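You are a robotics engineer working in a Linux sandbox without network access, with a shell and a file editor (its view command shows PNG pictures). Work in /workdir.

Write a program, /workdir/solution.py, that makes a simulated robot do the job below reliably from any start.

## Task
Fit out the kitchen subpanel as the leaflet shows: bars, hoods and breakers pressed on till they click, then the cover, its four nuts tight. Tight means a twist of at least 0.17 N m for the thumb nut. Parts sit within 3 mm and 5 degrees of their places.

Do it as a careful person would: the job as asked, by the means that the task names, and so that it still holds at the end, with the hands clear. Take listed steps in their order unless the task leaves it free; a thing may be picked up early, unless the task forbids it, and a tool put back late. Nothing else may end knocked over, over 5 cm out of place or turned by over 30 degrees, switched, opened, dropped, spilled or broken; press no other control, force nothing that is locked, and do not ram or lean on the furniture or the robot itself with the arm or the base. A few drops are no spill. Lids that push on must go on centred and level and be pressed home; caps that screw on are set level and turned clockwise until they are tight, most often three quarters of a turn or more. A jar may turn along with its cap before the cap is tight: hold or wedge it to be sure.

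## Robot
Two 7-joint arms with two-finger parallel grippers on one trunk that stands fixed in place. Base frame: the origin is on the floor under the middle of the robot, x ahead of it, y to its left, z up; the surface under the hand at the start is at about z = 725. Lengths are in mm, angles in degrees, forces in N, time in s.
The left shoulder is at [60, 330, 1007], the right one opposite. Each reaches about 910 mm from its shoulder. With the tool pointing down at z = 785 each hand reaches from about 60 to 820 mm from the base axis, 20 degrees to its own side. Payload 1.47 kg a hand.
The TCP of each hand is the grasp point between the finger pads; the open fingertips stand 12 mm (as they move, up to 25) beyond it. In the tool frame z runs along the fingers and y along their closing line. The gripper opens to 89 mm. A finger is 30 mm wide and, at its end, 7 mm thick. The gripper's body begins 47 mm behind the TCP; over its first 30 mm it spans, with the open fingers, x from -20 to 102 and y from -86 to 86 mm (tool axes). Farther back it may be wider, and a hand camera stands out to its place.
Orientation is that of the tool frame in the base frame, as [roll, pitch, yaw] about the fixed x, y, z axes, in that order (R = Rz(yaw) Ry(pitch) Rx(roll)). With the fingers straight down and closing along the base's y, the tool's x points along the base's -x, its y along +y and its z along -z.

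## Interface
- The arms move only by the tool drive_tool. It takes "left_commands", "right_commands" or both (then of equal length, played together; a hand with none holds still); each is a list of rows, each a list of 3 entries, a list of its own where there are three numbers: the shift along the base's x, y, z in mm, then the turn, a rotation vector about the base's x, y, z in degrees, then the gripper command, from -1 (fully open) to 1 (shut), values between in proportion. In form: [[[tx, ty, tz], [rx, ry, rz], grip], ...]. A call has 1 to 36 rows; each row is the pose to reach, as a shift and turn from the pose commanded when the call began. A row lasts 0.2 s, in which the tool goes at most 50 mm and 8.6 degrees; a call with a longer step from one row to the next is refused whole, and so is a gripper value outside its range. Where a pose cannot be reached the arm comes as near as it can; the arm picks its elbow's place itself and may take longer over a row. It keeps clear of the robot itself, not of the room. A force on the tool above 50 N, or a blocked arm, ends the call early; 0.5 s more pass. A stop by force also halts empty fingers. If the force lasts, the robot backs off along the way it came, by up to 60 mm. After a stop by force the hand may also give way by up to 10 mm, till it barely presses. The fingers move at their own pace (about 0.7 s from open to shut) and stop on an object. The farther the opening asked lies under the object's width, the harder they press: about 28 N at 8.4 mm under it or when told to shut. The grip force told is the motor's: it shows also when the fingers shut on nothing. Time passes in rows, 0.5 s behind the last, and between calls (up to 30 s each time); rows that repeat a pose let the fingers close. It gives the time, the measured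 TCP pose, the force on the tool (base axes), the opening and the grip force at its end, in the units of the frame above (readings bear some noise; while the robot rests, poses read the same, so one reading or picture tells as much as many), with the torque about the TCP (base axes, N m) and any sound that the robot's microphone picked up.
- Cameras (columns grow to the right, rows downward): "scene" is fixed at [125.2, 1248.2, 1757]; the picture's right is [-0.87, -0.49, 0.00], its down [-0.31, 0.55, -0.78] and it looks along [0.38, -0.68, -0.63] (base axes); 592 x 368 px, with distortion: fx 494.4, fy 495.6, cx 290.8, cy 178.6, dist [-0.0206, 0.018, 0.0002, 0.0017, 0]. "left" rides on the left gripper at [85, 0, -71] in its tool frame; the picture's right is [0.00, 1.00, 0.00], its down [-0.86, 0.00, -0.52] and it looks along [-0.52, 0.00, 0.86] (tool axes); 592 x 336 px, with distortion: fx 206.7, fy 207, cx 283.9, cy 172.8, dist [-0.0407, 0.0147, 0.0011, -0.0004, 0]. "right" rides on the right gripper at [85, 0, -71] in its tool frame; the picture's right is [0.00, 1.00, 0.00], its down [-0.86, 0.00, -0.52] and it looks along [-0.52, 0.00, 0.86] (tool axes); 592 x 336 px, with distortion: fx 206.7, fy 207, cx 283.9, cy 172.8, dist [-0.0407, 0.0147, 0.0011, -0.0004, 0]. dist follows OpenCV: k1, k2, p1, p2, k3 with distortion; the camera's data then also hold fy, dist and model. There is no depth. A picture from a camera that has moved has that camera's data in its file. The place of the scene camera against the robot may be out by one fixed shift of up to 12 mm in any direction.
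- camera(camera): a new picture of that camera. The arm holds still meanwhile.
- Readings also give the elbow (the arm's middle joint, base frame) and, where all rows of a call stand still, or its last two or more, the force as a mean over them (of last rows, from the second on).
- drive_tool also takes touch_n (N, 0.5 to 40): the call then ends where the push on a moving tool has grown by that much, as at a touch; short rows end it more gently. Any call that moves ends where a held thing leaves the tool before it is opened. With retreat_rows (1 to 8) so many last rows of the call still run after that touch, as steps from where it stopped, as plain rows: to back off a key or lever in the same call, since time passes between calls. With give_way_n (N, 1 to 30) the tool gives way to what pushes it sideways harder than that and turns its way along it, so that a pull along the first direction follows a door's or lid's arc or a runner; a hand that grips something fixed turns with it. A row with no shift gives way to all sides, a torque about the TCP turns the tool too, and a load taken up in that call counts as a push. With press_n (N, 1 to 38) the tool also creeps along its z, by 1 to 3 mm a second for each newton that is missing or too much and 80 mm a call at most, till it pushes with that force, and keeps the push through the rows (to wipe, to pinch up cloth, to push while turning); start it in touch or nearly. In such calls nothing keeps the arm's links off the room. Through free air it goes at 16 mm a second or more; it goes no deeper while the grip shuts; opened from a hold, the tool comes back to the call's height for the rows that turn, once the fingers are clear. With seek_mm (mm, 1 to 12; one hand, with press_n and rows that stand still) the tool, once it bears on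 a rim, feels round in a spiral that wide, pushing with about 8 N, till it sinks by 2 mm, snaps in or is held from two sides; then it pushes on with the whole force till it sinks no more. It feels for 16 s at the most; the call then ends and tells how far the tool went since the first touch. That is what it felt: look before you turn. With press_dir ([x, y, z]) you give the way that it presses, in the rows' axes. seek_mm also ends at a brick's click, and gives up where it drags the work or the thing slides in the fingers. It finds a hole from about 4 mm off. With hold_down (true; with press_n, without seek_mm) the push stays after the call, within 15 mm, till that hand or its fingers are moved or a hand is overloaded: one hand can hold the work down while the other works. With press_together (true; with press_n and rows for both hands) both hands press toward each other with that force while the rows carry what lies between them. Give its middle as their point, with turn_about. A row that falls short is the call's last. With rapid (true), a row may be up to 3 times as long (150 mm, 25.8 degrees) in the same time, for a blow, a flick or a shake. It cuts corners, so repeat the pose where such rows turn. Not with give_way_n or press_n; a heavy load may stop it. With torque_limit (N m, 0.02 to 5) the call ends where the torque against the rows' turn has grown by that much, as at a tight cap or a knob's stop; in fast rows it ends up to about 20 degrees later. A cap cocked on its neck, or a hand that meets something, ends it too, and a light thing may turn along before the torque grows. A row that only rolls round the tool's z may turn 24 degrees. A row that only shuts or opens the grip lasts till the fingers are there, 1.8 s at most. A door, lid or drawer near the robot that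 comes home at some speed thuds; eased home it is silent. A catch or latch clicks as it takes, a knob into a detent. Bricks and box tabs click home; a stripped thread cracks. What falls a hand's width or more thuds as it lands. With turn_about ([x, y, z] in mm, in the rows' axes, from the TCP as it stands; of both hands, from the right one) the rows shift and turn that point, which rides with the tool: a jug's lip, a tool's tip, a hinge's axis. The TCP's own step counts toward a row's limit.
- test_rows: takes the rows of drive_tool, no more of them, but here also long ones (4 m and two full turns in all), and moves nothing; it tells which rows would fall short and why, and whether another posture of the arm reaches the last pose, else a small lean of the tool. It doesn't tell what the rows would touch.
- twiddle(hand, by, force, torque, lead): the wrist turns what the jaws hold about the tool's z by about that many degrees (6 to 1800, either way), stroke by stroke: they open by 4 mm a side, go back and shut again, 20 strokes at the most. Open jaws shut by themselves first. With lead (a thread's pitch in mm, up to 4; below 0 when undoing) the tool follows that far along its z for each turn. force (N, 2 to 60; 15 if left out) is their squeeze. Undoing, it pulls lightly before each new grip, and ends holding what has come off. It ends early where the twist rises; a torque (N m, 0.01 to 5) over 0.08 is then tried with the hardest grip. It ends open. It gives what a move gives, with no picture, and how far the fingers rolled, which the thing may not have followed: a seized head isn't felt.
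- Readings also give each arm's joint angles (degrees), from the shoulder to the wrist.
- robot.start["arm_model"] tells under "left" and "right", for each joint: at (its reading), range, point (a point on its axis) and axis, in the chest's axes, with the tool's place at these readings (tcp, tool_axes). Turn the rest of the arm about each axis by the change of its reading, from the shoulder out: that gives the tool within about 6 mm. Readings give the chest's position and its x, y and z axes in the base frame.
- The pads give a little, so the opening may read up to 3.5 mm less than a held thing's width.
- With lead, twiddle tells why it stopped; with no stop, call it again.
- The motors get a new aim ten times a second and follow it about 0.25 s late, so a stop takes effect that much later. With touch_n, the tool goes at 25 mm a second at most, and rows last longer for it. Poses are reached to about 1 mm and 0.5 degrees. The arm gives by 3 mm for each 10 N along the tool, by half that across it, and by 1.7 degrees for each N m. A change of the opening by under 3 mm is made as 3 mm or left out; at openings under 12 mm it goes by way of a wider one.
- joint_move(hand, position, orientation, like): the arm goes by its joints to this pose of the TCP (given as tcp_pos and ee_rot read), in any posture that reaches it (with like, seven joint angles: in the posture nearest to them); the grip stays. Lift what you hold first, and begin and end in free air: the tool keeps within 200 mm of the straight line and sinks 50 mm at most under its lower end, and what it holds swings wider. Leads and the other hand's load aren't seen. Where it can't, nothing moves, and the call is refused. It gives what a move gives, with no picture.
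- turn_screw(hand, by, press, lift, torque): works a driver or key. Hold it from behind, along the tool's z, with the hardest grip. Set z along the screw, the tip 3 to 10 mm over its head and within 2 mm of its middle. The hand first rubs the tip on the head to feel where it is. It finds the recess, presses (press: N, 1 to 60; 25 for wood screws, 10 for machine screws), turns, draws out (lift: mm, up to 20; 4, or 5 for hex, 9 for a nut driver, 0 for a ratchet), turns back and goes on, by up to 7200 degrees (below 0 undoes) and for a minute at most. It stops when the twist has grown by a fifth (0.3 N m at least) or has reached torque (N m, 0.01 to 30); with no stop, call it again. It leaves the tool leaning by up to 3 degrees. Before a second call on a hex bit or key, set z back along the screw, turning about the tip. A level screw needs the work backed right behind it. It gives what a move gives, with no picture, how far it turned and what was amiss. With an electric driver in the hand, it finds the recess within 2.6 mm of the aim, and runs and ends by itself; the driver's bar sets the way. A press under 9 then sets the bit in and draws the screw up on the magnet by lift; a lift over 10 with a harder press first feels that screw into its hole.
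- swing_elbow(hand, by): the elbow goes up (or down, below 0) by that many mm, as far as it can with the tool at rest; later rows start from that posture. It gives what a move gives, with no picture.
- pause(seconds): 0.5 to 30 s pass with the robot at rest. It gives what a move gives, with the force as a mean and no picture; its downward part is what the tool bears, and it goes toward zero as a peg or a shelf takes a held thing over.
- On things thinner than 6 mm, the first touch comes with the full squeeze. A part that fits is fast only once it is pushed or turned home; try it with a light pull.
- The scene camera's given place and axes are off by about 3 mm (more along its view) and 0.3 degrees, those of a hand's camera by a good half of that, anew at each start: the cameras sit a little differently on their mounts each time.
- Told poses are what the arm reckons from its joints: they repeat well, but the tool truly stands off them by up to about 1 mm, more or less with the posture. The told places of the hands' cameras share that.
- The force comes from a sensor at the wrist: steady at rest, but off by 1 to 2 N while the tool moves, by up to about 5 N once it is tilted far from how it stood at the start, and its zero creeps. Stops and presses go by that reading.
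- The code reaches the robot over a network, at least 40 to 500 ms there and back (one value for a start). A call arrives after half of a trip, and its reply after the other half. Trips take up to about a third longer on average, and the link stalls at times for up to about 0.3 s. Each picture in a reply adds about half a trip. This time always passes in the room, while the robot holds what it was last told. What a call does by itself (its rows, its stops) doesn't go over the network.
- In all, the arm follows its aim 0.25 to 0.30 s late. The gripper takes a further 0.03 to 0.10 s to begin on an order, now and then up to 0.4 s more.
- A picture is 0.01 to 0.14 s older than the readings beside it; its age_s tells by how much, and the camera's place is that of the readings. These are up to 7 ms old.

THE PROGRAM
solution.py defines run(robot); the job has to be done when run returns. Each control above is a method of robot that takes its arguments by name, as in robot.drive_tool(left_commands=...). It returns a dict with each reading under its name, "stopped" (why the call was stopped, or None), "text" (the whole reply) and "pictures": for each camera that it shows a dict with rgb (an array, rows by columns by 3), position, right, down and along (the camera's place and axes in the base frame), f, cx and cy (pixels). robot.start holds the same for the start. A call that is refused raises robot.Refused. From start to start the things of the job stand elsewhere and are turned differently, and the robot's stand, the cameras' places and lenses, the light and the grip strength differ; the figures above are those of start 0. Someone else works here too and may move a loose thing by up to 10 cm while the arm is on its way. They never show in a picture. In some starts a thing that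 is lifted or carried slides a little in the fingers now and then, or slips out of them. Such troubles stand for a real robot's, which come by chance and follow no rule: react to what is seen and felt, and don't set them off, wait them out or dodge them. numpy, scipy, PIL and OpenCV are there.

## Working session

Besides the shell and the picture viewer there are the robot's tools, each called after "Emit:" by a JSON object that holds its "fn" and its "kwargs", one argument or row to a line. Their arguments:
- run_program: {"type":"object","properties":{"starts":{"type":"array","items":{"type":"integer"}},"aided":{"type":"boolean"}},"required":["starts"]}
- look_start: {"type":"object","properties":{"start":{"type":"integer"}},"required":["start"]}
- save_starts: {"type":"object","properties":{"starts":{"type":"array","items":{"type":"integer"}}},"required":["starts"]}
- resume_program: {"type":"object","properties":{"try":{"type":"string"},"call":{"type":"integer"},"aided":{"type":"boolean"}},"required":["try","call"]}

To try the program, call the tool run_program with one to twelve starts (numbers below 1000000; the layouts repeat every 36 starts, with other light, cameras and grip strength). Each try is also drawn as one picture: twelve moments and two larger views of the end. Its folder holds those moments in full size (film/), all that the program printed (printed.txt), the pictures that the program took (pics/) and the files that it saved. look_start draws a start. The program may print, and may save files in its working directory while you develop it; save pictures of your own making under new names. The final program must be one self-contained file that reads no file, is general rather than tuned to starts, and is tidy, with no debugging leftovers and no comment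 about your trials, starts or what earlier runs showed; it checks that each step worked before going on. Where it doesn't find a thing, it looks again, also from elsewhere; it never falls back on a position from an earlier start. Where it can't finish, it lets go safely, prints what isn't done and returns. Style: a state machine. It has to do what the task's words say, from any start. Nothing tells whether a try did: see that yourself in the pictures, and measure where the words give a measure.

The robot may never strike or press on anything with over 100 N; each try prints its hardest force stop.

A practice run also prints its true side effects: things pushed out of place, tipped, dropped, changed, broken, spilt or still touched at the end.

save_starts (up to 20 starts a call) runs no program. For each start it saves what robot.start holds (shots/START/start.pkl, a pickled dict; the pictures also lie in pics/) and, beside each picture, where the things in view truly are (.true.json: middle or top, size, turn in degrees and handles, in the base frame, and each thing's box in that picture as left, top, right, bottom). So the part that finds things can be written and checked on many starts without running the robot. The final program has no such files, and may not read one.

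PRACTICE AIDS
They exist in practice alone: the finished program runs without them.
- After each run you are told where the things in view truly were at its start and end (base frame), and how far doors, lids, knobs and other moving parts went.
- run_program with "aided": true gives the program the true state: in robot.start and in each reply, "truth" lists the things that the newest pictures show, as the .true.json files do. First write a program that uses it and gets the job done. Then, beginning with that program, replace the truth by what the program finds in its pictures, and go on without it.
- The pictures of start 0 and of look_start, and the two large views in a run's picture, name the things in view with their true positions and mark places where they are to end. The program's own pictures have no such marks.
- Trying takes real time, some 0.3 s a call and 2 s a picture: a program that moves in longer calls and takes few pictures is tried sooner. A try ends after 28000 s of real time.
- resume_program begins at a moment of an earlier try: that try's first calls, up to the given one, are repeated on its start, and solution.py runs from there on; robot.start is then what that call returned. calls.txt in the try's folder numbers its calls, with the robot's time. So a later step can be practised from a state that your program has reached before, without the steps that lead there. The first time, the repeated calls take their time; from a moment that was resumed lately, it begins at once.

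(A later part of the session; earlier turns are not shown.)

```bash
cd /workdir && ls && ls runs | tail -30 && wc -l src/*.py && cat src/p1.py src/p2.py
```

```text
dev
pics
runs
shots
solution.py
src
src_v1
src_v2
src_v3
start0
v
019_start21
019_start22
019_start4
019_start6
019_start8
019_start9
020_start12
020_start14
020_start15
020_start17
021_start100
021_start101
021_start102
021_start103
021_start104
021_start105
021_start106
021_start107
022_start48
022_start49
022_start50
022_start51
022_start52
022_start53
022_start54
022_start55
022_start56
022_start57
022_start58
022_start59
  181 src/p1.py
  307 src/p2.py
  418 src/p3.py
  229 src/p4.py
  310 src/p5.py
  465 src/p6.py
 1910 total
"""Fits out the kitchen subpanel as its leaflet shows.

Both hand cameras survey the bench and every thing is matched with a model of its shape. A state
machine then works through the leaflet: bars, hoods, breakers, cover, nuts. Parts that lie on their
side are righted by passing them from hand to hand, and the enclosure is pulled nearer where a seat
is out of reach. Lengths are in mm, angles in degrees, forces in N; poses are 4 x 4 matrices.
"""
import itertools
from dataclasses import dataclass, replace
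from functools import cached_property

import cv2
import numpy as np
from scipy.spatial.transform import Rotation

BENCH = 725.0
WORK_AREA = np.array([[380.0, -520.0], [960.0, 880.0]])
HANDS = ("left", "right")
FULLY_OPEN = 88.8
X, Y, Z = np.eye(3)
inverse = np.linalg.inv
norm = np.linalg.norm


# ---------------------------------------------------------------- geometry

def frame(turn=(0, 0, 0), at=(0, 0, 0)):
    """Poses from rotation vectors and positions; both may be stacks."""
    turn, at = np.broadcast_arrays(np.asarray(turn, float), np.asarray(at, float))
    pose = np.tile(np.eye(4), turn.shape[:-1] + (1, 1))
    matrices = Rotation.from_rotvec(turn.reshape(-1, 3).copy(), degrees=True).as_matrix()
    pose[..., :3, :3] = matrices.reshape(turn.shape + (3,))
    pose[..., :3, 3] = at
    return pose


def shift(at):
    return frame(at=at)


def raised(pose, height):
    return shift(np.multiply.outer(height, Z)) @ pose


def backed(tool, distance):
    return tool @ shift(np.multiply.outer(distance, -Z))


def spin(angle):
    return frame(np.multiply.outer(angle, Z))


def from_axes(x, z, at):
    pose = shift(at)
    pose[..., :3, :3] = np.stack(np.broadcast_arrays(x, np.cross(z, x), z), -1)
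    return pose


def apply(pose, points):
    return np.asarray(points, float) @ pose[:3, :3].T + pose[:3, 3]


def turn_of(pose):
    return Rotation.from_matrix(pose[..., :3, :3]).as_rotvec(degrees=True)


def tilt_of(tool):
    """How far a tool leans from pointing straight down."""
    return np.degrees(np.arccos(np.clip(-tool[..., 2, 2], -1, 1)))


def unit(vector):
    return vector / np.maximum(norm(vector, axis=-1, keepdims=True), 1e-9)


def heading(vector):
    return np.degrees(np.arctan2(vector[..., 1], vector[..., 0]))


def wrap(angle):
    return (angle + 180) % 360 - 180


def ramp(value, zero, one):
    return np.clip((value - zero) / (one - zero), 0, 1)


def grid(*ranges):
    return np.stack(np.meshgrid(*ranges, indexing="ij"), -1).reshape(-1, len(ranges)).astype(float)


def steps(reach, step):
    return np.arange(-(reach // step), reach // step + 1) * step


class Boxes:
    """A set of oriented boxes, for collisions and lines of sight."""

    CORNERS = grid((-1, 1), (-1, 1), (-1, 1))

    def __init__(self, poses=(), halves=()):
        self.poses = np.reshape(poses, (-1, 4, 4))
        self.halves = np.reshape(halves, (-1, 3))

    @classmethod
    def spanning(cls, spans):
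        spans = np.array(spans, float)
        return cls(shift(spans.mean(2)), np.ptp(spans, axis=2) / 2)

    def __add__(self, other):
        return Boxes(np.concatenate([self.poses, other.poses]), np.concatenate([self.halves, other.halves]))

    def at(self, pose):
        return Boxes(pose @ self.poses, self.halves)

    def grown(self, margin):
        return Boxes(self.poses, np.maximum(self.halves + margin, 0))

    def corners(self):
        offsets = (self.CORNERS * self.halves[:, None]) @ self.poses[:, :3, :3].swapaxes(1, 2)
        return offsets + self.poses[:, None, :3, 3]

    def lowest(self, poses):
        """Height of the lowest corner for each of the poses."""
        return (poses[..., 2, :3] @ self.corners().reshape(-1, 3).T).min(-1) + poses[..., 2, 3]

    def hide(self, eye, points):
        """Which of the points lie behind a box, seen from the eye."""
        local = inverse(self.poses).astype(np.float32)
        start = local[:, :3, :3] @ points.T.astype(np.float32) + local[:, :3, 3:]
        ray = (local[:, :3, :3] @ eye + local[:, :3, 3]).astype(np.float32)[..., None] - start
        ray[ray == 0] = 1e-6
        half = self.halves.astype(np.float32)[..., None]
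        first, second = (-half - start) / ray, (half - start) / ray
        enter, leave = np.minimum(first, second).max(1), np.maximum(first, second).min(1)
        return ((leave > enter) & (leave > 0) & (enter < 1)).any(0)

    def gap(self, poses, other, enough=25.0, hopeless=-np.inf):
        """Distance to the other boxes for each of the poses, by separating axes; negative in a collision.

        Beyond the last two bounds it is not worked out exactly.
        """
        poses = np.reshape(poses, (-1, 4, 4))
        result = np.full(len(poses), float(enough))
        into = inverse(other.poses)
        for box, half in zip(self.poses, self.halves):
            index = np.flatnonzero(result > hopeless)
            placed = poses[index] @ box
            centres = np.einsum("bij,nj->nbi", into[:, :3], placed[:, :, 3])
            n, b = np.nonzero((np.abs(centres) - other.halves).max(2) < norm(half) + enough)
            axes = (into[b, :3, :3] @ placed[n, :3, :3]).swapaxes(1, 2)
            fixed = np.broadcast_to(np.eye(3), axes.shape)
            lines = np.concatenate([axes, fixed, np.cross(axes[:, :, None], fixed[:, None]).reshape(-1, 9, 3)], 1)
            apart = (np.abs(lines @ centres[n, b, :, None]) - np.abs(lines) @ other.halves[b, :, None])[..., 0]
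            apart -= np.abs(lines @ axes.swapaxes(1, 2)) @ half
            length = norm(lines, axis=2)
            np.minimum.at(result, index[n], np.where(length > 0.05, apart / (length + 1e-9), -np.inf).max(1))
        return result


def fingertip(opening):
    """How far the fingertips stand beyond the TCP."""
    return np.sqrt(55 ** 2 - (opening / 2 - 9) ** 2) - 30


def gripper(opening, wide=None):
    """The hand's boxes in the tool frame; with `wide`, all that it sweeps as it opens that far."""
    wide = opening if wide is None else min(wide, FULLY_OPEN)
    inner, outer, tip, back = opening / 2, wide / 2, fingertip(opening), fingertip(wide)
    spans = [((-26, 26), (-50, 50), (-85, -47)), ((-38, 38), (-51, 51), (-150, -85)),
             ((-57, -38), (-22, 22), (-133, -84)), ((70, 106), (-16, 16), (-97, -59)),
             ((30, 80), (-8, 8), (-128, -82)), ((-50, 50), (-50, 50), (-200, -150)),
             ((-100, 100), (-100, 100), (-300, -205))]
    for side in (1, -1):
        spans += [((-15, 15), (side * inner, side * (outer + 7.5)), (back - 40, tip)),
                  ((-12, 12), (side * (inner + 7), side * (outer + 13)), (back - 40, tip - 11)),
                  ((-18, 18), (side * (inner + 2), side * (outer + 22)), (-50, tip - 37)),
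                  ((-12, 12), (side * (inner + 2), side * min(outer + 43, 87)), (-85, tip - 54))]
    return Boxes.spanning(spans[::-1])


# ---------------------------------------------------------------- the things of the job

COLOURS = ("black", "grey", "dull", "metal", "green", "yellow", "brass", "blue", "red", "wood")
UPRIGHT, UPSIDE_DOWN = (0, 0, 0), (180, 0, 0)
X_DOWN, X_UP, Y_UP, Y_DOWN = (0, 90, 0), (0, -90, 0), (90, 0, 0), (-90, 0, 0)


@dataclass
class Solid:
    """A box or an upright cylinder. `edges` tells which of its edges show well: all, upper, top or none."""
    x: tuple
    y: tuple
    z: tuple
    colour: str = None
    edges: str = "all"
    weight: float = 1.0
    round: bool = False

    @property
    def span(self):
        return np.sort(np.array([self.x, self.y, self.z], float))

    @property
    def flat(self):
        return np.ptp(self.z) < 0.5

    def holds(self, points):
        low, high = self.span.T
        inside = ((points > low) & (points < high)).all(1)
        if self.round:
            inside &= norm(points[:, :2] - (low + high)[:2] / 2, axis=1) < (high - low)[0] / 2
        return inside


@dataclass
class Pinch:
    """Two faces to hold a thing by: their axis, their places on it, and points to aim the fingertips at.

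    lean: how far the hand may lean while it fits the thing, if the pinch serves for that.
    """
    axis: int
    span: tuple
    aims: list
    lean: float = -1


@dataclass
class Grasp:
    """The tool's pose in a thing's frame, and the thing's width between the fingers."""
    pose: np.ndarray
    width: float
    cost: float = 0.0
    fits: bool = False


def about(middle, half):
    return middle - half, middle + half


def peg(x, y, radius, z, colour=None, edges="top", weight=1.0):
    return Solid(about(x, radius), about(y, radius), z, colour, edges, weight, True)


def cells(low, high, step):
    count = max(1, round((high - low) / step))
    return low + (np.arange(count) + 0.5) * (high - low) / count


class Shape:
    """A model of solids with its origin in the middle of its foot.

    rests: the turns in which it can lie; symmetry: how often it repeats round its z; colour: its main
    colour; push: the height at which fingertips press it home, and their opening; match: the share
    of its area that has to show the right colour.
    """

    DIRECTIONS = np.stack([np.cos(2.39996 * np.arange(120)), np.sin(2.39996 * np.arange(120)), np.zeros(120)], 1)
    DIRECTIONS[:, 2] = np.tan(np.arcsin(cells(-1, 1, 2 / 120)))
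    DIRECTIONS /= norm(DIRECTIONS, axis=1)[:, None]

    def __init__(self, name, colour, solids, step, rests=(UPRIGHT,), symmetry=1, pinches=(), push=None, match=0.65):
        self.name, self.colour, self.solids, self.step = name, colour, solids, step
        self.symmetry, self.pinches, self.push, self.match = symmetry, pinches, push, match
        bodies = [solid for solid in solids if not solid.flat]
        self.boxes = Boxes.spanning([solid.span for solid in bodies])
        self.tints = [COLOURS.index(solid.colour or "metal") for solid in bodies]
        slimming = [np.ptp(solid.x) * 0.11 * solid.round * (X + Y) + 0.15 for solid in bodies]
        self.cores = self.boxes.grown(-np.array(slimming))
        spans = np.array([solid.span for solid in solids if solid.colour])
        self.bounds = Boxes.spanning([np.stack([spans[..., 0].min(0), spans[..., 1].max(0)], 1)])
        self.middle = self.bounds.poses[0, :3, 3]
        self.radius = norm(self.bounds.halves)
        self.rests = frame(rests) @ shift(-self.middle)
        self.rests[:, 2, 3] += BENCH - self.bounds.lowest(self.rests)
        self.turns = spin(np.arange(symmetry) * 360 / symmetry)

    def holds(self, points):
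        return np.any([solid.holds(points) for solid in self.solids], 0)

    def settled(self, pose):
        """The pose with the shape resting on the bench."""
        rests = (self.rests[:, None] @ self.turns).reshape(-1, 4, 4)
        rest = rests[(rests[:, 2, :3] @ pose[2, :3]).argmax()]
        turn = pose @ inverse(rest)
        angle = heading(turn[:2, 0] + turn[1::-1, 1] * (1, -1))
        return frame(angle * Z, apply(pose, self.middle) * (X + Y)) @ rest

    def joined(self, part, at):
        """This shape with a part fitted at a place."""
        solids = [replace(solid, x=at[0] + solid.span[0], y=at[1] + solid.span[1], z=at[2] + solid.span[2])
                  for solid in part.solids]
        return Shape(self.name, part.colour if part.radius > 100 else self.colour, self.solids + solids, self.step)

    @cached_property
    def grasps(self):
        """The ways to hold it, from all sides of each pinch."""
        grasps = []
        for pinch in self.pinches:
            width, across = np.ptp(pinch.span), np.eye(3)[pinch.axis]
            first = from_axes(np.cross(across, np.roll(across, 1)), np.roll(across, 1), (0, 0, 0))
            turns = frame(np.multiply.outer(np.arange(0, 360, 15), across)) @ first
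            poses = np.array([shift(aim + across * (np.mean(pinch.span) - across @ aim)) @ backed(turns @ spin(flip), back)
                              for aim in pinch.aims for flip in (0, 180)
                              for back in fingertip(width) - np.array([-4, 0, 4, 7])]).reshape(-1, 4, 4)
            pads = [grid(steps(14, 2), [side * (width / 2 - 1.5)], fingertip(width) - np.arange(1.5, 32, 2))
                    for side in (1, -1)]
            for pose in poses[gripper(width + 3, width + 14).gap(poses, self.boxes) > 1.2]:
                touching = [pad[self.holds(apply(pose, pad))] for pad in pads]
                area = 4 * min(map(len, touching))
                if area >= 48:
                    lever = norm((apply(inverse(pose), self.middle) - touching[0].mean(0))[[0, 2]])
                    cost = 250 / area + lever / 25 + abs(touching[0][:, 0].mean()) / 10
                    grasps.append(Grasp(pose, width, cost, tilt_of(pose) < pinch.lean + 0.5))
        return grasps

    @cached_property
    def skin(self):
        """Samples of the surface: points, normals, colours, and their area as seen from each direction."""
        rows = []
        for solid in filter(lambda solid: solid.colour, self.solids):
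            span = solid.span
            size = np.ptp(span, axis=1)
            step = min(self.step, np.sort(size)[1] / 2) if solid.weight > 1 else self.step
            tail = solid.weight, COLOURS.index(solid.colour)
            for axis, side in itertools.product(range(3), (0, 1)):
                if (solid.flat and (axis, side) != (2, 1)) or (solid.round and axis < 2):
                    continue
                points = grid(*[span[k, side:side + 1] if k == axis else cells(*span[k], step) for k in range(3)])
                normal, area = np.eye(3)[axis] * (2 * side - 1), size.prod() / size[axis] / len(points)
                rows += [(*point, *normal, area, *tail) for point in points[solid.holds(points - 0.01 * normal)]]
            if solid.round and not solid.flat:
                wall = grid(cells(0, 2 * np.pi, 2 * step / size[0]), cells(*span[2], step))
                for angle, z in wall:
                    normal = np.array([np.cos(angle), np.sin(angle), 0])
                    point = span.mean(1) * (X + Y) + normal * size[0] / 2 + z * Z
                    rows.append((*point, *normal, np.pi * size[0] * size[2] / len(wall), *tail))
        rows = np.array(rows, np.float32)
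        rows = rows[~self.holds(rows[:, :3] + 0.05 * rows[:, 3:6])]
        points, normals = rows[:, :3], rows[:, 3:6]
        visible = np.array([~self.cores.hide(1e4 * direction, points) | (normals @ direction < 0.15)
                            for direction in self.DIRECTIONS])
        return points, normals, rows[:, 8], visible * rows[:, 6] * rows[:, 7]

    @cached_property
    def edges(self):
        """Samples of the edges: points and directions."""
        points, directions, step = [], [], self.step / 2
        for solid in filter(lambda solid: solid.edges != "none", self.solids):
            span = solid.span
            if solid.round:
                radius = np.ptp(solid.x) / 2
                angle = cells(0, 2 * np.pi, min(0.5, step / radius))
                out = np.stack([np.cos(angle), np.sin(angle), 0 * angle], 1)
                for z in span[2] if solid.edges == "all" else span[2, 1:]:
                    points.append(span.mean(1) * (X + Y) + radius * out + z * Z)
                    directions.append(np.cross(Z, out))
                continue
            for axis, ends in itertools.product(range(3), itertools.product((0, 1), (0, 1))):
                across = [k for k in range(3) if k != axis]
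                top = axis < 2 and ends[1]
                wanted = top or solid.edges == "all" or (solid.edges == "upper" and axis == 2)
                if not wanted or (solid.flat and not top) or np.ptp(span[axis]) < 4:
                    continue
                line = np.tile(cells(span[axis, 0] + 0.7, span[axis, 1] - 0.7, step)[:, None], 3)
                line[:, across] = span[across, ends]
                probes = Boxes.CORNERS[::2, :2] @ np.eye(3)[across] * 0.3
                line = line[solid.flat | (sum(self.holds(line + probe) for probe in probes) % 2 == 1)]
                points.append(line)
                directions.append(np.tile(np.eye(3)[axis], (len(line), 1)))
        return np.concatenate(points), np.concatenate(directions)

    @cached_property
    def edges_seen(self):
        """Which samples of the edges show from each direction."""
        return np.array([~self.cores.hide(1e4 * direction, self.edges[0]) for direction in self.DIRECTIONS])


def breaker(name, colour, width, controls):
    side = about(0, width / 2)
    solids = [Solid(side, (-38, 38), (0, 46), colour), Solid(side, (-22, 22), (46, 58), colour), *controls]
    pinches = [Pinch(1, (-22, 22), [(x, 0, 52) for x in (0, -5, 5)], 30), Pinch(1, (-38, 38), [(0, 0, 14), (0, 0, 28)]),
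               Pinch(0, side, [(0, 0, 34)]), Pinch(2, (0, 46), [(0, -40, 0), (0, 40, 0)])]
    return Shape(name, colour, solids, 6, (UPRIGHT, X_UP, X_DOWN, Y_UP, Y_DOWN), 1, pinches, (46, 54))


def bar(name, colour, length, screws):
    half = length / 2
    solids = [Solid((-half, half), (-9, 9), (0, 14), colour), Solid((4 - half, half - 4), (-5, 5), (14, 21), "metal")]
    solids += [peg(x, 0, 2.9, (21, 22)) for x in cells(5 - half, half - 5, (length - 10) / screws)]
    solids += [Solid((6 - half, half - 6), (-4, 4), (21, 21.3), None, "none")]
    middle, ends = [(x, 0, 7) for x in (0, -12, 12)], [(x, 0, 7) for x in (8 - half, half - 8)]
    pinches = [Pinch(1, (-9, 9), middle, 15), Pinch(1, (-9, 9), ends), Pinch(1, (-5, 5), [(0, 0, 15.5)], 0),
               Pinch(2, (0, 22), middle[:1] + ends)] + [Pinch(0, (-half, half), [(0, 0, 7)])] * (length < 76)
    return Shape(name, colour, solids, 4, (UPRIGHT, Y_UP), 2, pinches, (22, 0), 0.45)


def enclosure():
    solids = [Solid((-157.3, 157.3), (-102.3, 102.3), (0, 3), "black", "none"),
              Solid((-130, 128), (-80, 10), (3, 15.5), "black", "none"),
              Solid((-100, 125), (-23, -3), (15.5, 17), "red", "none", 3)]
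    for side in (1, -1):
        solids += [Solid((-160, 160), (side * 102.3, side * 105), (0, 65), "dull", "upper"),
                   Solid((side * 157.3, side * 160), (-102.3, 102.3), (0, 65), "dull", "upper")]
    for x, y in STUDS:
        a, b = np.sign([x, y])
        solids += [Solid((a * 130, a * 157.3), (b * 74.5, b * 102.3), (62, 65), "grey", "top"), peg(x, y, 3, (65, 77.5))]
    for x, y in LUGS:
        solids += [Solid(about(x, 11), about(y, 11), (3, 35.5), "black", "none"),
                   Solid(about(x, 8), about(y, 8), (35.5, 50.5), "grey", "top")]
    for x, half, pins in POSTS:
        solids += [Solid(about(x, half), about(53, 9), (3, 34), "black", "top"),
                   peg(x - pins, 53, 3, (34, 43)), peg(x + pins, 53, 3, (34, 43))]
    solids += [Solid((-77.9, 125.3), about(y, 2.4), (3, 26), "dull", "top") for y in (7.7, -77.7)]
    solids += [Solid(about(slot(k), 0.8), about(-12.5, 8), (17, 31), "red", "top") for k in range(1, 9)]
    return Shape("enclosure", "black", solids, 12)


def cover():
    solids = [Solid((-160, 160), y, (0, 2), "grey", "top") for y in ((-105, -58.5), (-11.4, 105))]
    solids += [Solid(x, (-58.5, -11.4), (0, 2), "grey", "top") for x in ((-160, -79.6), (126.8, 160))]
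    solids += [Solid((-35, 35), (4.1, 18.1), (2, 28), "black", "none", 2), Solid((-75, 75), (60, 80), (2, 2.2))]
    solids += [peg(x, y, 3.6, (2, 2.1)) for x, y in STUDS]
    pinches = [Pinch(1, (4.1, 18.1), [(0, 0, 10)], 15), Pinch(0, (-35, 35), [(0, 11.1, 10)], 15)]
    return Shape("cover", "grey", solids, 12, pinches=pinches)


def slot(number):
    return -65.0 + 25.4 * (number - 1)


STUDS = [(-143, -88), (143, 88), (143, -88), (-143, 88)]
LUGS = [(-116, -11), (-116, -59)]
POSTS = [(-55, 50, 35), (65, 36, 22)]
LABEL = Solid((-9, 9), (-20, -11), (58, 58.2), "grey", "top", 2)
ENCLOSURE, COVER = enclosure(), cover()
LEAFLET = Shape("leaflet", "grey", [Solid((-211, 211), (0, 3), (0, 302), "grey"),
                                    Solid((-211, 211), (3, 150), (0, 302), None, "none")], 16, [(-30, 0, 0)], match=0.1)
NEUTRAL_BAR, GROUND_BAR = bar("neutral bar", "grey", 100, 8), bar("ground bar", "green", 72, 6)
SINGLE = breaker("single breaker", "black", 24.7, [Solid((-6, 6), (-9, -1), (58, 67), "blue", "all", 4), LABEL])
DOUBLE = breaker("double breaker", "black", 50.1, [Solid((-19, 19), (-9, -1), (58, 67), "red", "all", 4), LABEL])
GROUND_FAULT = breaker("ground fault breaker", "grey", 24.7, [
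    Solid((-6, 6), (-9, -1), (58, 67), "black", "all", 4), Solid((-6.5, 6.5), (8, 17), (58, 60.5), "yellow", "top", 4)])
HOOD = Shape("hood", "yellow", [Solid((-11.5, 11.5), (-11.5, 11.5), (0, 19), "yellow")], 4, (UPRIGHT, X_UP, UPSIDE_DOWN), 4,
             [Pinch(1, (-11.5, 11.5), [(x, 0, 10) for x in (0, -7, 7)], 15), Pinch(1, (-11.5, 11.5), grid([0, -7, 7], [0], [3, 16])),
              Pinch(2, (0, 19), [(0, 0, 0)])], (19, 0))
NUT = Shape("nut", "brass", [peg(0, 0, 11.55, (6, 16), "brass", "all"), peg(0, 0, 7, (0, 6), "brass", "none"),
                             peg(0, 0, 3.2, (16, 16.1))], 3, (UPRIGHT, X_UP, UPSIDE_DOWN), 12,
            [Pinch(1, (-12, 12), [(0, 0, 11)], 0), Pinch(1, (-12, 12), grid([-10, -3.5, 3.5, 10], [0], [6, 10, 16])),
             Pinch(2, (0, 16), [(0, 0, 0)])])

# The leaflet's steps: each part with the place of its foot in the enclosure.
STEPS = [
    [(NEUTRAL_BAR, (POSTS[0][0], 53, 34)), (GROUND_BAR, (POSTS[1][0], 53, 34))],
    [(HOOD, (x, y, 35.5)) for x, y in LUGS],
    [(DOUBLE, (slot(1.5), -35, 16))],
    [(GROUND_FAULT, (slot(k), -35, 16)) for k in (3, 6)],
    [(SINGLE, (slot(k), -35, 16)) for k in (4, 5, 7, 8)],
    [(COVER, (0, 0, 63.5))],
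    [(NUT, (x, y, 65.5)) for x, y in STUDS],
]


@dataclass(eq=False)
class Thing:
    """A thing of the job, with its pose while that is known. It is astray if it has fallen onto other things."""
    shape: Shape
    pose: np.ndarray = None
    astray: bool = False

    @property
    def middle(self):
        return apply(self.pose, self.shape.middle)

    @property
    def rests(self):
        """The poses in which to put it down. A stray is only turned a little toward the nearest rest."""
        if not self.astray:
            return self.shape.rests
        turn = turn_of(self.shape.settled(self.pose) @ inverse(self.pose))
        pose = frame([unit(turn) * min(norm(turn), 30)]) @ shift(-self.middle) @ self.pose
        return raised(pose, BENCH - self.shape.bounds.lowest(pose))


def boxes_of(things, kind="boxes"):
    return sum((getattr(thing.shape, kind).at(thing.pose) for thing in things if thing.pose is not None), Boxes())
```

```bash
cd /workdir && cat src/p3.py
```

```text
# ---------------------------------------------------------------- seeing

CELL = 3.0
CELLS = np.stack(np.meshgrid(*[np.arange(*span, CELL) for span in WORK_AREA.T], BENCH, indexing="ij"), -1)[:, :, 0]
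LYING = (5, 5, 1, 0.05, 0.05, 5)


def sample(image, pixels):
    pixels = np.ascontiguousarray(pixels, np.float32)
    return cv2.remap(image, pixels, None, cv2.INTER_LINEAR)


class View:
    """One picture, freed of distortion. `wood` is the bench's warmth of colour in this camera, if known."""

    def __init__(self, picture, offset, hands, wood=None):
        lens = np.array([[picture["f"], 0, picture["cx"]], [0, picture["fy"], picture["cy"]], [0, 0, 1]])
        axes = Rotation.from_matrix(np.array([picture["right"], picture["down"], picture["along"]]).T).as_matrix()
        self.size = picture["rgb"].shape[1::-1]
        maps = cv2.initUndistortRectifyMap(lens, np.array(picture["dist"]), None, lens, self.size, cv2.CV_32FC1)
        rgb = cv2.remap(picture["rgb"].astype(np.float32), *maps, cv2.INTER_CUBIC, borderMode=cv2.BORDER_REPLICATE)
        self.rgb = cv2.GaussianBlur(np.maximum(rgb, 0), (0, 0), 0.7)
        self.eye = np.array(picture["position"]) + offset
        self.matrix = lens @ np.c_[axes.T, -axes.T @ self.eye]
        self.hands, self.wood = hands, wood

    def project(self, points):
        """Pixels of the points; those behind the camera land outside the picture."""
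        homogeneous = points @ self.matrix[:, :3].T + self.matrix[:, 3]
        depth = homogeneous[..., 2:]
        return np.where(depth > 5, homogeneous[..., :2] / np.maximum(depth, 5), -1e3)

    def shows(self, points, border=6):
        pixels = self.project(points)
        return ((pixels > border) & (pixels < np.subtract(self.size, border))).all(-1)

    def free_of(self, boxes):
        """A mask of the pixels that neither these boxes nor the hands cover."""
        mask = np.ones(self.size[::-1], np.float32)
        for corners in (boxes.grown(1) + self.hands).corners():
            points = np.linspace(corners[:, None], corners[None], 5).reshape(-1, 3)
            points = points[points @ self.matrix[2, :3] + self.matrix[2, 3] > 20]
            if len(points) > 2:
                cv2.fillConvexPoly(mask, cv2.convexHull(self.project(points).round().astype(np.int32)), 0)
        return mask

    @cached_property
    def bench(self):
        """The colour of the bench, which sets the white balance and the exposure."""
        points = grid(np.arange(430, 950, 6), np.arange(-380, 720, 6), [BENCH])
        rgb = sample(self.rgb, self.project(points[self.shows(points)])[None, :30000])[0] + 5
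        warmth = np.log(rgb[:, 0] / rgb[:, 2])
        wood = np.percentile(warmth, 80) if self.wood is None else self.wood
        return np.median(rgb[np.argsort(np.abs(warmth - wood))[:max(50, (np.abs(warmth - wood) < 0.12).sum())]], 0) - 5

    @cached_property
    def colours(self):
        """For each of COLOURS, how well each pixel fits it, from -1 to 1."""
        red, light, blue = np.log(self.rgb / self.bench + 0.04).transpose(2, 0, 1)
        red, blue = red - light, blue - light
        cool, tinted = blue - red, ramp(red, -0.3, -0.45)
        dull = ramp(cool, 0.12, 0.32) * (1 - tinted)
        gold = ramp(blue, -0.12, -0.28) * ramp(red, -0.22, -0.1) * ramp(red, 0.45, 0.3)
        vivid = ramp(blue - 0.3 * light, -0.45, -0.7)
        fits = dict(black=ramp(light, -0.3, -0.55) * ramp(cool, 0.0, 0.2) * (1 - tinted),
                    grey=dull * ramp(light, -0.8, -0.45), dull=dull, metal=np.maximum(dull, ramp(light, 0.05, 0.25)),
                    green=ramp(red, -0.14, -0.3) * ramp(blue + 0.3 * red, 0.2, 0.05) * ramp(blue - red / 2, -0.12, 0.0),
                    yellow=gold * (0.55 + 0.45 * vivid), brass=gold * (1 - 0.45 * vivid),
                    blue=ramp(cool, 0.55, 0.8) * ramp(blue, 0.3, 0.45), red=ramp(red, 0.1, 0.35) * ramp(light, -0.1, -0.35),
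                    wood=ramp(np.abs(cool + 0.02), 0.25, 0.15) * ramp(red, -0.2, -0.12))
        return 2 * np.stack([fits[colour] for colour in COLOURS]).astype(np.float32) - 1

    @cached_property
    def slopes(self):
        """The structure tensor of the picture, and a gain that evens out dark and light."""
        dx, dy = (cv2.Sobel(self.rgb, cv2.CV_32F, *order) / 8 for order in ((1, 0), (0, 1)))
        gain = 7 / np.sqrt(cv2.GaussianBlur(self.rgb.mean(2), (0, 0), 2) + 12)
        return np.stack([(dx * dx).sum(2), 2 * (dx * dy).sum(2), (dy * dy).sum(2), gain], -1)

    def contrast(self, pixels, normals):
        """Strength of the picture's edges across the normals at pixels[..., n, :], and the gain there."""
        xx, xy, yy, gain = np.moveaxis(sample(self.slopes, pixels), -1, 0)
        x, y = normals.T.astype(np.float32)
        return np.sqrt(np.maximum(xx * x * x + xy * x * y + yy * y * y, 0)), gain


def varied(pose, pivot, axes, moves):
    """The pose after each of the moves: a shift along the axes and a turn about them through the pivot."""
    return frame(moves[..., 3:] @ axes.T, pivot + moves[..., :3] @ axes.T) @ shift(-pivot) @ pose


def level_moves(reach, step, angles):
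    return grid(steps(reach, step), steps(reach, step), [0], [0], [0], angles)


class Matcher:
    """Finds poses in which a shape covers pixels of its own colours, leaving out what other things cover."""

    def __init__(self, views, others):
        self.views, self.others, self.maps = views, others, {}

    def evidence(self, view):
        if view not in self.maps:
            free = view.free_of(self.others)
            free[[0, -1]] = free[:, [0, -1]] = 0
            self.maps[view] = np.stack(np.broadcast_arrays(view.colours * free, free), -1)
        return self.maps[view]

    def best_views(self, point, most=4):
        views = [view for view in self.views if view.shows(point, -20) and not view.hands.hide(view.eye, point[None])[0]]
        return sorted(views, key=lambda view: norm(view.eye - point))[:most] or self.views[-1:]

    def score(self, shape, poses, views):
        """For each pose: the area that fits less the area that doesn't, the area seen, and the whole area."""
        points, normals, colours, areas = shape.skin
        total = np.zeros((3, len(poses)))
        points4 = np.c_[points, np.ones(len(points), np.float32)].T
        for view in views:
            width, height = view.size
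            eyes = np.einsum("nji,nj->ni", poses[:, :3, :3], view.eye - poses[:, :3, 3]).astype(np.float32)
            facing = np.maximum(eyes @ normals.T - (normals * points).sum(1), 0)
            facing /= np.sqrt((eyes ** 2).sum(1)[:, None] - 2 * eyes @ points.T + (points ** 2).sum(1))
            weights = facing * areas[((eyes - shape.middle) @ Shape.DIRECTIONS.T).argmax(1)]
            u, v, depth = ((view.matrix @ poses).astype(np.float32) @ points4).swapaxes(0, 1)
            depth = np.maximum(depth, 5)
            found = cv2.remap(self.evidence(view).reshape(-1, width, 2), np.clip(u / depth, 0, width),
                              np.clip(v / depth, 0, height - 1) + colours * height, cv2.INTER_LINEAR)
            total += (weights * found[..., 0]).sum(1), (weights * found[..., 1]).sum(1), weights.sum(1)
        return total / len(views)

    def climb(self, shape, pose, views, step):
        for _ in range(12):
            moves = level_moves(step, step, steps(1, 1) * np.degrees(step / max(shape.radius, 25)))
            poses = varied(pose, apply(pose, shape.middle), np.eye(3), moves)
            best = self.score(shape, poses, views)[0].argmax()
            pose, step = poses[best], step if moves[best].any() else step / 2
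            if step < 0.7:
                break
        return pose

    def guesses(self, shape, spot, views):
        """For each way of lying, the poses near a spot that fit the colours best."""
        step = max(shape.radius / 9, 3)
        for number, rest in enumerate(shape.rests):
            angles = np.arange(0, 360 / (1 if number else shape.symmetry), 15)
            poses = frame(np.multiply.outer(angles, Z), np.append(spot[:2], 0)) @ rest
            poses = (shift(level_moves(step, step, [0])[:, None, :3]) @ poses).reshape(-1, 4, 4)
            gains = self.score(shape, poses, views)[0]
            first = poses[gains.argmax()]
            unlike = norm(turn_of(poses @ inverse(first)), axis=1) > 100
            yield self.climb(shape, first, views, step)
            if unlike.any():
                yield self.climb(shape, poses[unlike][gains[unlike].argmax()], views, step)

    def recognise(self, shape, spot):
        """The pose near a spot that fits colours and edges best, with its merit; (0, None) if none does."""
        views = self.best_views(np.append(spot[:2], BENCH + 15))
        poses = np.array(list(self.guesses(shape, spot, views)))
        gain, seen, whole = self.score(shape, poses, views)
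        share, best = (gain + seen) / 2 / np.maximum(seen, 0.4 * whole), (0, None)
        promise = np.sqrt(whole) * (share - min(shape.match, 0.35))
        for k in np.flatnonzero((share > shape.match) & (promise > 0.65 * promise.max())):
            pose, met = align(shape, poses[k], views, self.others.grown(-0.5), LYING)
            merit = promise[k] * met * (np.exp(2 * self.shading(pose, views)) if shape is HOOD else 1)
            if merit > best[0] and (met > 0.4 or shape is LEAFLET):
                best = merit, shape.settled(pose)
        return best

    @staticmethod
    def shading(pose, views):
        """How well a hood in this pose has its open end dark and its closed end bright."""
        ends, normals = apply(pose, [0 * Z, 19 * Z]), np.outer((-1, 1), pose[:3, 2])
        fit = weight = 0
        for view in views:
            light = sample(view.rgb[..., 1], view.project(np.r_[ends, apply(pose, HOOD.skin[0] * 0.85 + Z)])[None])[0]
            darkness = 0.47 + 0.2 * normals[:, 2] - light[:2] / (np.percentile(light, 90) + 1)
            facing = ramp((unit(view.eye - ends) * normals).sum(1), 0.2, 0.6) * view.shows(ends)
            fit, weight = fit + facing @ (np.clip(darkness, -0.15, 0.15) * (1, -1)), weight + facing.sum()
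        return fit / (weight + 0.3)

    def plan_view(self, colour, height):
        """A map of the work area, seen from above: how much of each cell at that height has the colour."""
        total = 0
        for view in self.views:
            points = CELLS + height * Z
            steepness = ramp(norm(points - view.eye, axis=2) / (view.eye[2] - BENCH), 2.4, 1.2)
            total += sample(self.evidence(view)[COLOURS.index(colour)], view.project(points)) * steepness[..., None]
        return total.sum(2) / (2 * total[..., 1] + 0.2)

    @cached_property
    def on_bench(self):
        return (self.plan_view("wood", 0) > 0.5).mean(0) > 0.1

    def spots(self, shape, count):
        """Places on the bench where the shape's main colour gathers."""
        fits = self.plan_view(shape.colour, min(2 * shape.bounds.halves.min(), 25)) * self.on_bench
        blur = shape.radius / 3 / CELL
        fits = cv2.GaussianBlur(fits, (0, 0), blur) - cv2.GaussianBlur(fits, (0, 0), 4 * blur) * (shape.radius < 100)
        spots = []
        while len(spots) < count and fits.max() > 0.02:
            spots.append(CELLS.reshape(-1, 3)[fits.argmax()])
            fits[norm(CELLS - spots[-1], axis=2) < max(shape.radius * 0.8, 20)] = 0
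        return spots


def align(model, pose, views, blockers, spread, axes=np.eye(3), tries=None):
    """Lays a model's edges on those in the views; gives the pose and the share of edges that were met.

    spread: how far the pose may be off, along and about the axes; tries: moves to compare first.
    """
    pivot, move, start, share = apply(pose, model.middle), np.zeros(6), pose, 0.0

    def visible(pose):
        points, directions = model.edges
        points, directions = apply(pose, points), directions @ pose[:3, :3].T
        for view in views:
            along = view.project(points + directions) - view.project(points)
            index = np.flatnonzero(view.shows(points) & (norm(along, axis=1) > 0.25))
            index = index[~(blockers + view.hands + model.cores.at(pose)).hide(view.eye, points[index])]
            if len(index):
                yield view, index, along[index, ::-1] * (1, -1) / norm(along[index], axis=1)[:, None]

    if tries is not None:
        poses, merit = varied(pose, pivot, axes, tries), np.zeros(len(tries))
        for view, index, normals in visible(pose):
            points = model.edges[0][index] @ poses[:, :3, :3].swapaxes(1, 2) + poses[:, None, :3, 3]
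            contrast = np.multiply(*view.contrast(view.project(points), normals))
            merit += (contrast / (contrast + 5)).sum(1)
        best = (merit * (1 - 0.02 * norm(tries / spread, axis=1))).argmax()
        move, start = tries[best], poses[best]
    for reach in (3, 2, 1.5, 1.5):
        rows, offsets = [], np.arange(-reach - 0.5, reach + 0.6, 0.5)
        for view, index, normals in visible(start):
            points = apply(start, model.edges[0][index])
            pixels = view.project(points)
            along = normals[:, ::-1] * (1, -1)
            across = pixels + offsets[:, None, None] * normals
            profile, gain = np.mean([view.contrast(across + k * along, normals) for k in (-1, 0, 1)], 0)
            profile *= gain.mean(0)
            before, middle, after = profile[:-2], profile[1:-1], profile[2:]
            merit = ((middle >= before) & (middle > after)) * np.sqrt(middle) * np.exp(-(offsets[1:-1, None] / reach) ** 2)
            peak = merit.argmax(0), np.arange(len(index))
            bend = np.minimum(before[peak] - 2 * middle[peak] + after[peak], -1e-6)
            error = offsets[1:-1][peak[0]] + np.clip((before[peak] - after[peak]) / bend, -1, 1) / 4
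            pull = np.stack([((view.project(points + axis / 10) - pixels) * normals).sum(1) * 10 for axis in np.eye(3)], 1)
            jacobian = np.c_[pull @ axes, np.radians(np.cross(points - apply(start, model.middle), pull) @ axes)]
            rows.append(np.c_[jacobian, error, ramp(middle[peak], 1.5, 8) * (merit[peak] > 0)])
        if not rows:
            return pose, 0.0
        rows, change, prior = np.concatenate(rows), np.zeros(6), 1 / np.square(spread)
        jacobian, error, trust = rows[:, :6], rows[:, 6], rows[:, 7]
        for _ in range(4):
            weights = trust / (1 + ((jacobian @ change - error) / (reach / 4)) ** 2) / 1.5
            change = np.linalg.solve(jacobian.T @ (jacobian * weights[:, None]) + np.diag(prior),
                                     jacobian.T @ (weights * error) - prior * move)
        move = move + change
        start = varied(pose, pivot, axes, move)
        share = np.mean((np.abs(jacobian @ change - error) < 0.7) * ramp(trust, 0, 0.3))
    return start, share


def detect(missing, known, views):
    """Gives a pose to those of the missing things that the views show beside the known ones."""
    large = [thing for thing in missing if thing.shape.radius > 100]
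    for group in [[thing] for thing in large] + [[thing for thing in missing if thing not in large]]:
        for _ in range(5):
            wanted = [thing for thing in group if thing.pose is None]
            matcher, candidates = Matcher(views, boxes_of(known + missing)), []
            for shape in dict.fromkeys(thing.shape for thing in wanted):
                alike = sum(thing.shape.colour == shape.colour for thing in wanted)
                found = [matcher.recognise(shape, spot) for spot in matcher.spots(shape, alike + 3)]
                candidates += [(merit, shape, pose) for merit, pose in found if merit]
            taken, waiting = [], set()
            for _, shape, pose in sorted(candidates, key=lambda entry: -entry[0]):
                open_ones = [thing for thing in wanted if thing.shape is shape and thing.pose is None]
                if not open_ones or shape in waiting:
                    continue
                gap = shape.boxes.gap(pose, boxes_of(taken))[0]
                if gap > 8 and shape.boxes.gap(pose, boxes_of(known + missing))[0] > -8:
                    open_ones[0].pose = pose
                    taken.append(open_ones[0])
                elif gap > -12:
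                    waiting.add(shape)
            if not taken:
                break


class Backdrop:
    """What a view shows beyond the known things: their depth, the colours they don't explain, and the edges."""

    def __init__(self, view, things):
        self.view = view
        self.rays = grid(*map(np.arange, view.size[::-1]), [1])[:, [1, 0, 2]].reshape(*view.size[::-1], 3)
        self.rays = self.rays @ inverse(view.matrix[:, :3]).T
        self.depth = ((view.eye[2] - BENCH) / np.maximum(-self.rays[..., 2], 0.05)).astype(np.float32)
        tint = np.full(self.depth.shape, COLOURS.index("wood"))
        boxes = boxes_of(things)
        for pose, half, corners, colour in zip(boxes.poses, boxes.halves, boxes.corners(),
                                               [colour for thing in things for colour in thing.shape.tints]):
            pixels = np.clip(view.project(corners), 0, view.size).astype(int)
            window = tuple(slice(low, high + 1) for low, high in zip(pixels.min(0), pixels.max(0)))[::-1]
            start, rays = (view.eye - pose[:3, 3]) @ pose[:3, :3], self.rays[window] @ pose[:3, :3] + 1e-9
            enter, leave = (-start - half * np.sign(rays)) / rays, (-start + half * np.sign(rays)) / rays
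            hit = (enter.max(2) < leave.min(2)) & (enter.max(2) < self.depth[window])
            self.depth[window][hit], tint[window][hit] = enter.max(2)[hit], colour
        self.depth *= view.free_of(Boxes())
        expected = [cv2.dilate((tint == k).astype(np.float32), np.ones((7, 7))) for k in range(len(COLOURS))]
        explained = ramp((expected * (view.colours + 1)).max(0), 0.4, 1.2)
        xx, xy, yy, gain = np.moveaxis(view.slopes, -1, 0)
        strength = ramp(np.sqrt(xx + yy) * gain, 1.5, 6)
        self.colours = np.minimum(view.colours, np.maximum(view.colours, 0) * (1 - explained)).astype(np.float32)
        self.colours[COLOURS.index("black")] -= ramp(np.sqrt(xx + yy) * gain, 5, 10) / 2
        edges = np.stack([xx - yy, xy], -1) * (strength / (xx + yy + 1e-3))[..., None]
        self.edges = {blur: cv2.GaussianBlur(edges.astype(np.float32), (0, 0), blur) for blur in (3, 1.5, 0.5)}

    def project(self, poses, points):
        """Pixels of the points for each pose, and whether they lie in front of the known things."""
        u, v, depth = ((self.view.matrix @ poses).astype(np.float32) @ np.c_[points, np.ones(len(points))].T.astype(np.float32)).swapaxes(0, 1)
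        pixels = np.stack([u, v], -1) / np.maximum(depth, 5)[..., None]
        return pixels, (depth > 5) & (cv2.remap(self.depth, pixels, None, cv2.INTER_NEAREST) > depth - 2)

    def merit(self, shape, poses, blur):
        """How much of the shape's colours and edges the view bears out in each pose."""
        points, normals, colours, areas = shape.skin
        eyes = np.einsum("nji,nj->ni", poses[:, :3, :3], self.view.eye - poses[:, :3, 3])
        sides = ((eyes - shape.middle) @ Shape.DIRECTIONS.T).argmax(1)
        weights = np.maximum(unit(eyes - shape.middle) @ normals.T, 0) * areas[sides]
        pixels, seen = self.project(poses, points)
        pixels[..., 1] += colours * self.view.size[1]
        fits = (sample(self.colours.reshape(-1, self.view.size[0]), pixels) * seen * weights).sum(1) / weights.sum(1)
        points, directions = (part[::2] for part in shape.edges)
        pixels, seen = self.project(poses, points)
        x, y = np.moveaxis(self.project(poses, points + directions)[0] - pixels, -1, 0)
        found, shown = sample(self.edges[blur], pixels), shape.edges_seen[sides, ::2]
        met = (found[..., 0] * (y * y - x * x) - found[..., 1] * 2 * x * y) / (x * x + y * y + 0.05)
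        return fits + 2 * (met * seen * shown).sum(1) / shown.sum(1)


def stray_spots(backdrops, colour, size):
    """Points over the bench at which several views show a patch of the colour that no known thing explains."""
    points, maps = [], [backdrop.colours[COLOURS.index(colour)] for backdrop in backdrops]
    for backdrop, fits in zip(backdrops, maps):
        _, _, stats, centres = cv2.connectedComponentsWithStats(((fits > 0.3) & (backdrop.depth > 0)).astype(np.uint8))
        for u, v in centres[1:][stats[1:, cv2.CC_STAT_AREA] > 8].round().astype(int):
            ray, eye = backdrop.rays[v, u], backdrop.view.eye
            points.append(eye + np.outer((eye[2] - BENCH - np.arange(4, 130, 2)) / max(-ray[2], 0.3), ray))
    points = np.reshape(points, (-1, 3))
    points = points[((points[:, :2] > WORK_AREA[0]) & (points[:, :2] < WORK_AREA[1])).all(1)]
    votes = np.zeros(len(points))
    for backdrop, fits in zip(backdrops, maps) if len(points) else ():
        pixels, seen = backdrop.project(shift(points[:30000]), [0 * Z])
        near = ramp(norm(points - backdrop.view.eye, axis=1), 400, 200)
        votes += near * (sample(cv2.GaussianBlur(np.maximum(fits, -0.3), (0, 0), size / 3), pixels) * seen)[:, 0]
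    spots = []
    while len(spots) < 3 and votes.max(initial=0) > 0.25:
        spots.append(points[votes.argmax()])
        votes[norm(points - spots[-1], axis=1) < max(2 * size, 25)] = 0
    return spots


def find_stray(shape, backdrops, obstacles):
    """The likeliest pose of a part that fell onto other things and lies there at any angle, with its merit."""
    random, best = np.random.default_rng(0), (0, None)
    points, _, colours, _ = shape.skin
    colours = np.where(colours == COLOURS.index("metal"), COLOURS.index("grey"), colours)
    for colour in set(colours.astype(int)) - {COLOURS.index("black")}:
        patch = points[colours == colour]
        size = norm(patch.std(0))
        for spot in stray_spots(backdrops, COLOURS[colour], size):
            near = [backdrop for backdrop in backdrops if backdrop.project(shift([spot]), [0 * Z])[1].all()]
            near = sorted(near, key=lambda backdrop: norm(backdrop.view.eye - spot))[:5]

            def merits(poses, blur):
                flat = poses.reshape(-1, 4, 4)
                merit = sum(backdrop.merit(shape, flat, blur) for backdrop in near) / (len(near) + 1)
                merit -= ramp(shape.bounds.lowest(flat), BENCH, BENCH - 20)
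                if blur < 1:
                    merit -= ramp(shape.boxes.gap(flat, obstacles, 1), 0, -15) + ((flat[:, 2] @ [*shape.middle, 1]) - spot[2]) / 60
                return merit.reshape(poses.shape[:-2])

            turns = Rotation.random(4000, random).as_rotvec(degrees=True) * (0.06 if shape is COVER else 1)
            poses = frame(turns, spot + random.normal(0, size / 4, (4000, 3))) @ spin(random.uniform(0, 360, 4000))
            poses = poses @ shift(-patch.mean(0))
            poses = poses[np.argsort(-merits(poses, 3))]
            stages = [(60, 3, 20), (20, 3, 10)] * (shape is COVER) + [(100, 3, 5), (40, 1.5, 2.5), (10, 0.5, 1.5), (3, 0.5, 0.8)]
            for count, blur, reach in stages:
                poses = poses[:count]
                for _ in range(5):
                    moves = random.normal(0, reach, (len(poses), 1200 // len(poses), 6)) * np.repeat([0.6, 40 / shape.radius], 3)
                    moves[:, 0] = 0
                    tries = poses[:, None] @ frame(moves[..., 3:], shape.middle + moves[..., :3]) @ shift(-shape.middle)
                    merit = merits(tries, blur)
                    poses, merit = tries[np.arange(len(poses)), merit.argmax(1)], merit.max(1)
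                merit -= ramp(shape.boxes.gap(poses, obstacles, 1), -3, -15) / 2
                poses, merit = poses[np.argsort(-merit)], merit.max()
            best = max(best, (merit, poses[0]), key=lambda entry: entry[0])
    return best


class OpenFingers:
    """The outline of the open fingers in the tool frame, which shows where a hand's camera truly sits."""

    LINES = np.array([[(15, 46.3, 10.15), (15, 50.3, 10.15)], [(10, 44.4, 10.15), (-10, 44.4, 10.15)],
                      [(-14.27, 44.4, 4.5), (-14.27, 44.4, -21.5)], [(15, 52.05, 8.5), (15, 52.05, -0.5)],
                      [(15, 52.56, -5.5), (15, 53.11, -20.5)]])
    LINES = np.concatenate([LINES, LINES * (1, -1, 1)])
    WAYS = LINES[:, 1] - LINES[:, 0]
    edges = np.linspace(LINES[:, 0], LINES[:, 1], 8).reshape(-1, 3), np.tile(WAYS / norm(WAYS, axis=1)[:, None], (8, 1))
    middle, cores = np.zeros(3), Boxes()

    @classmethod
    def camera_offset(cls, picture, tool):
        tries = grid(steps(5, 1), steps(4, 1), steps(5, 1), [0], [0], [0])
        view = View(picture, np.zeros(3), Boxes())
        pose, _ = align(cls, tool, [view], Boxes(), (3, 3, 3, 0.01, 0.01, 0.01), tool[:3, :3], tries)
        return (inverse(pose) @ tool)[:3, 3]
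```

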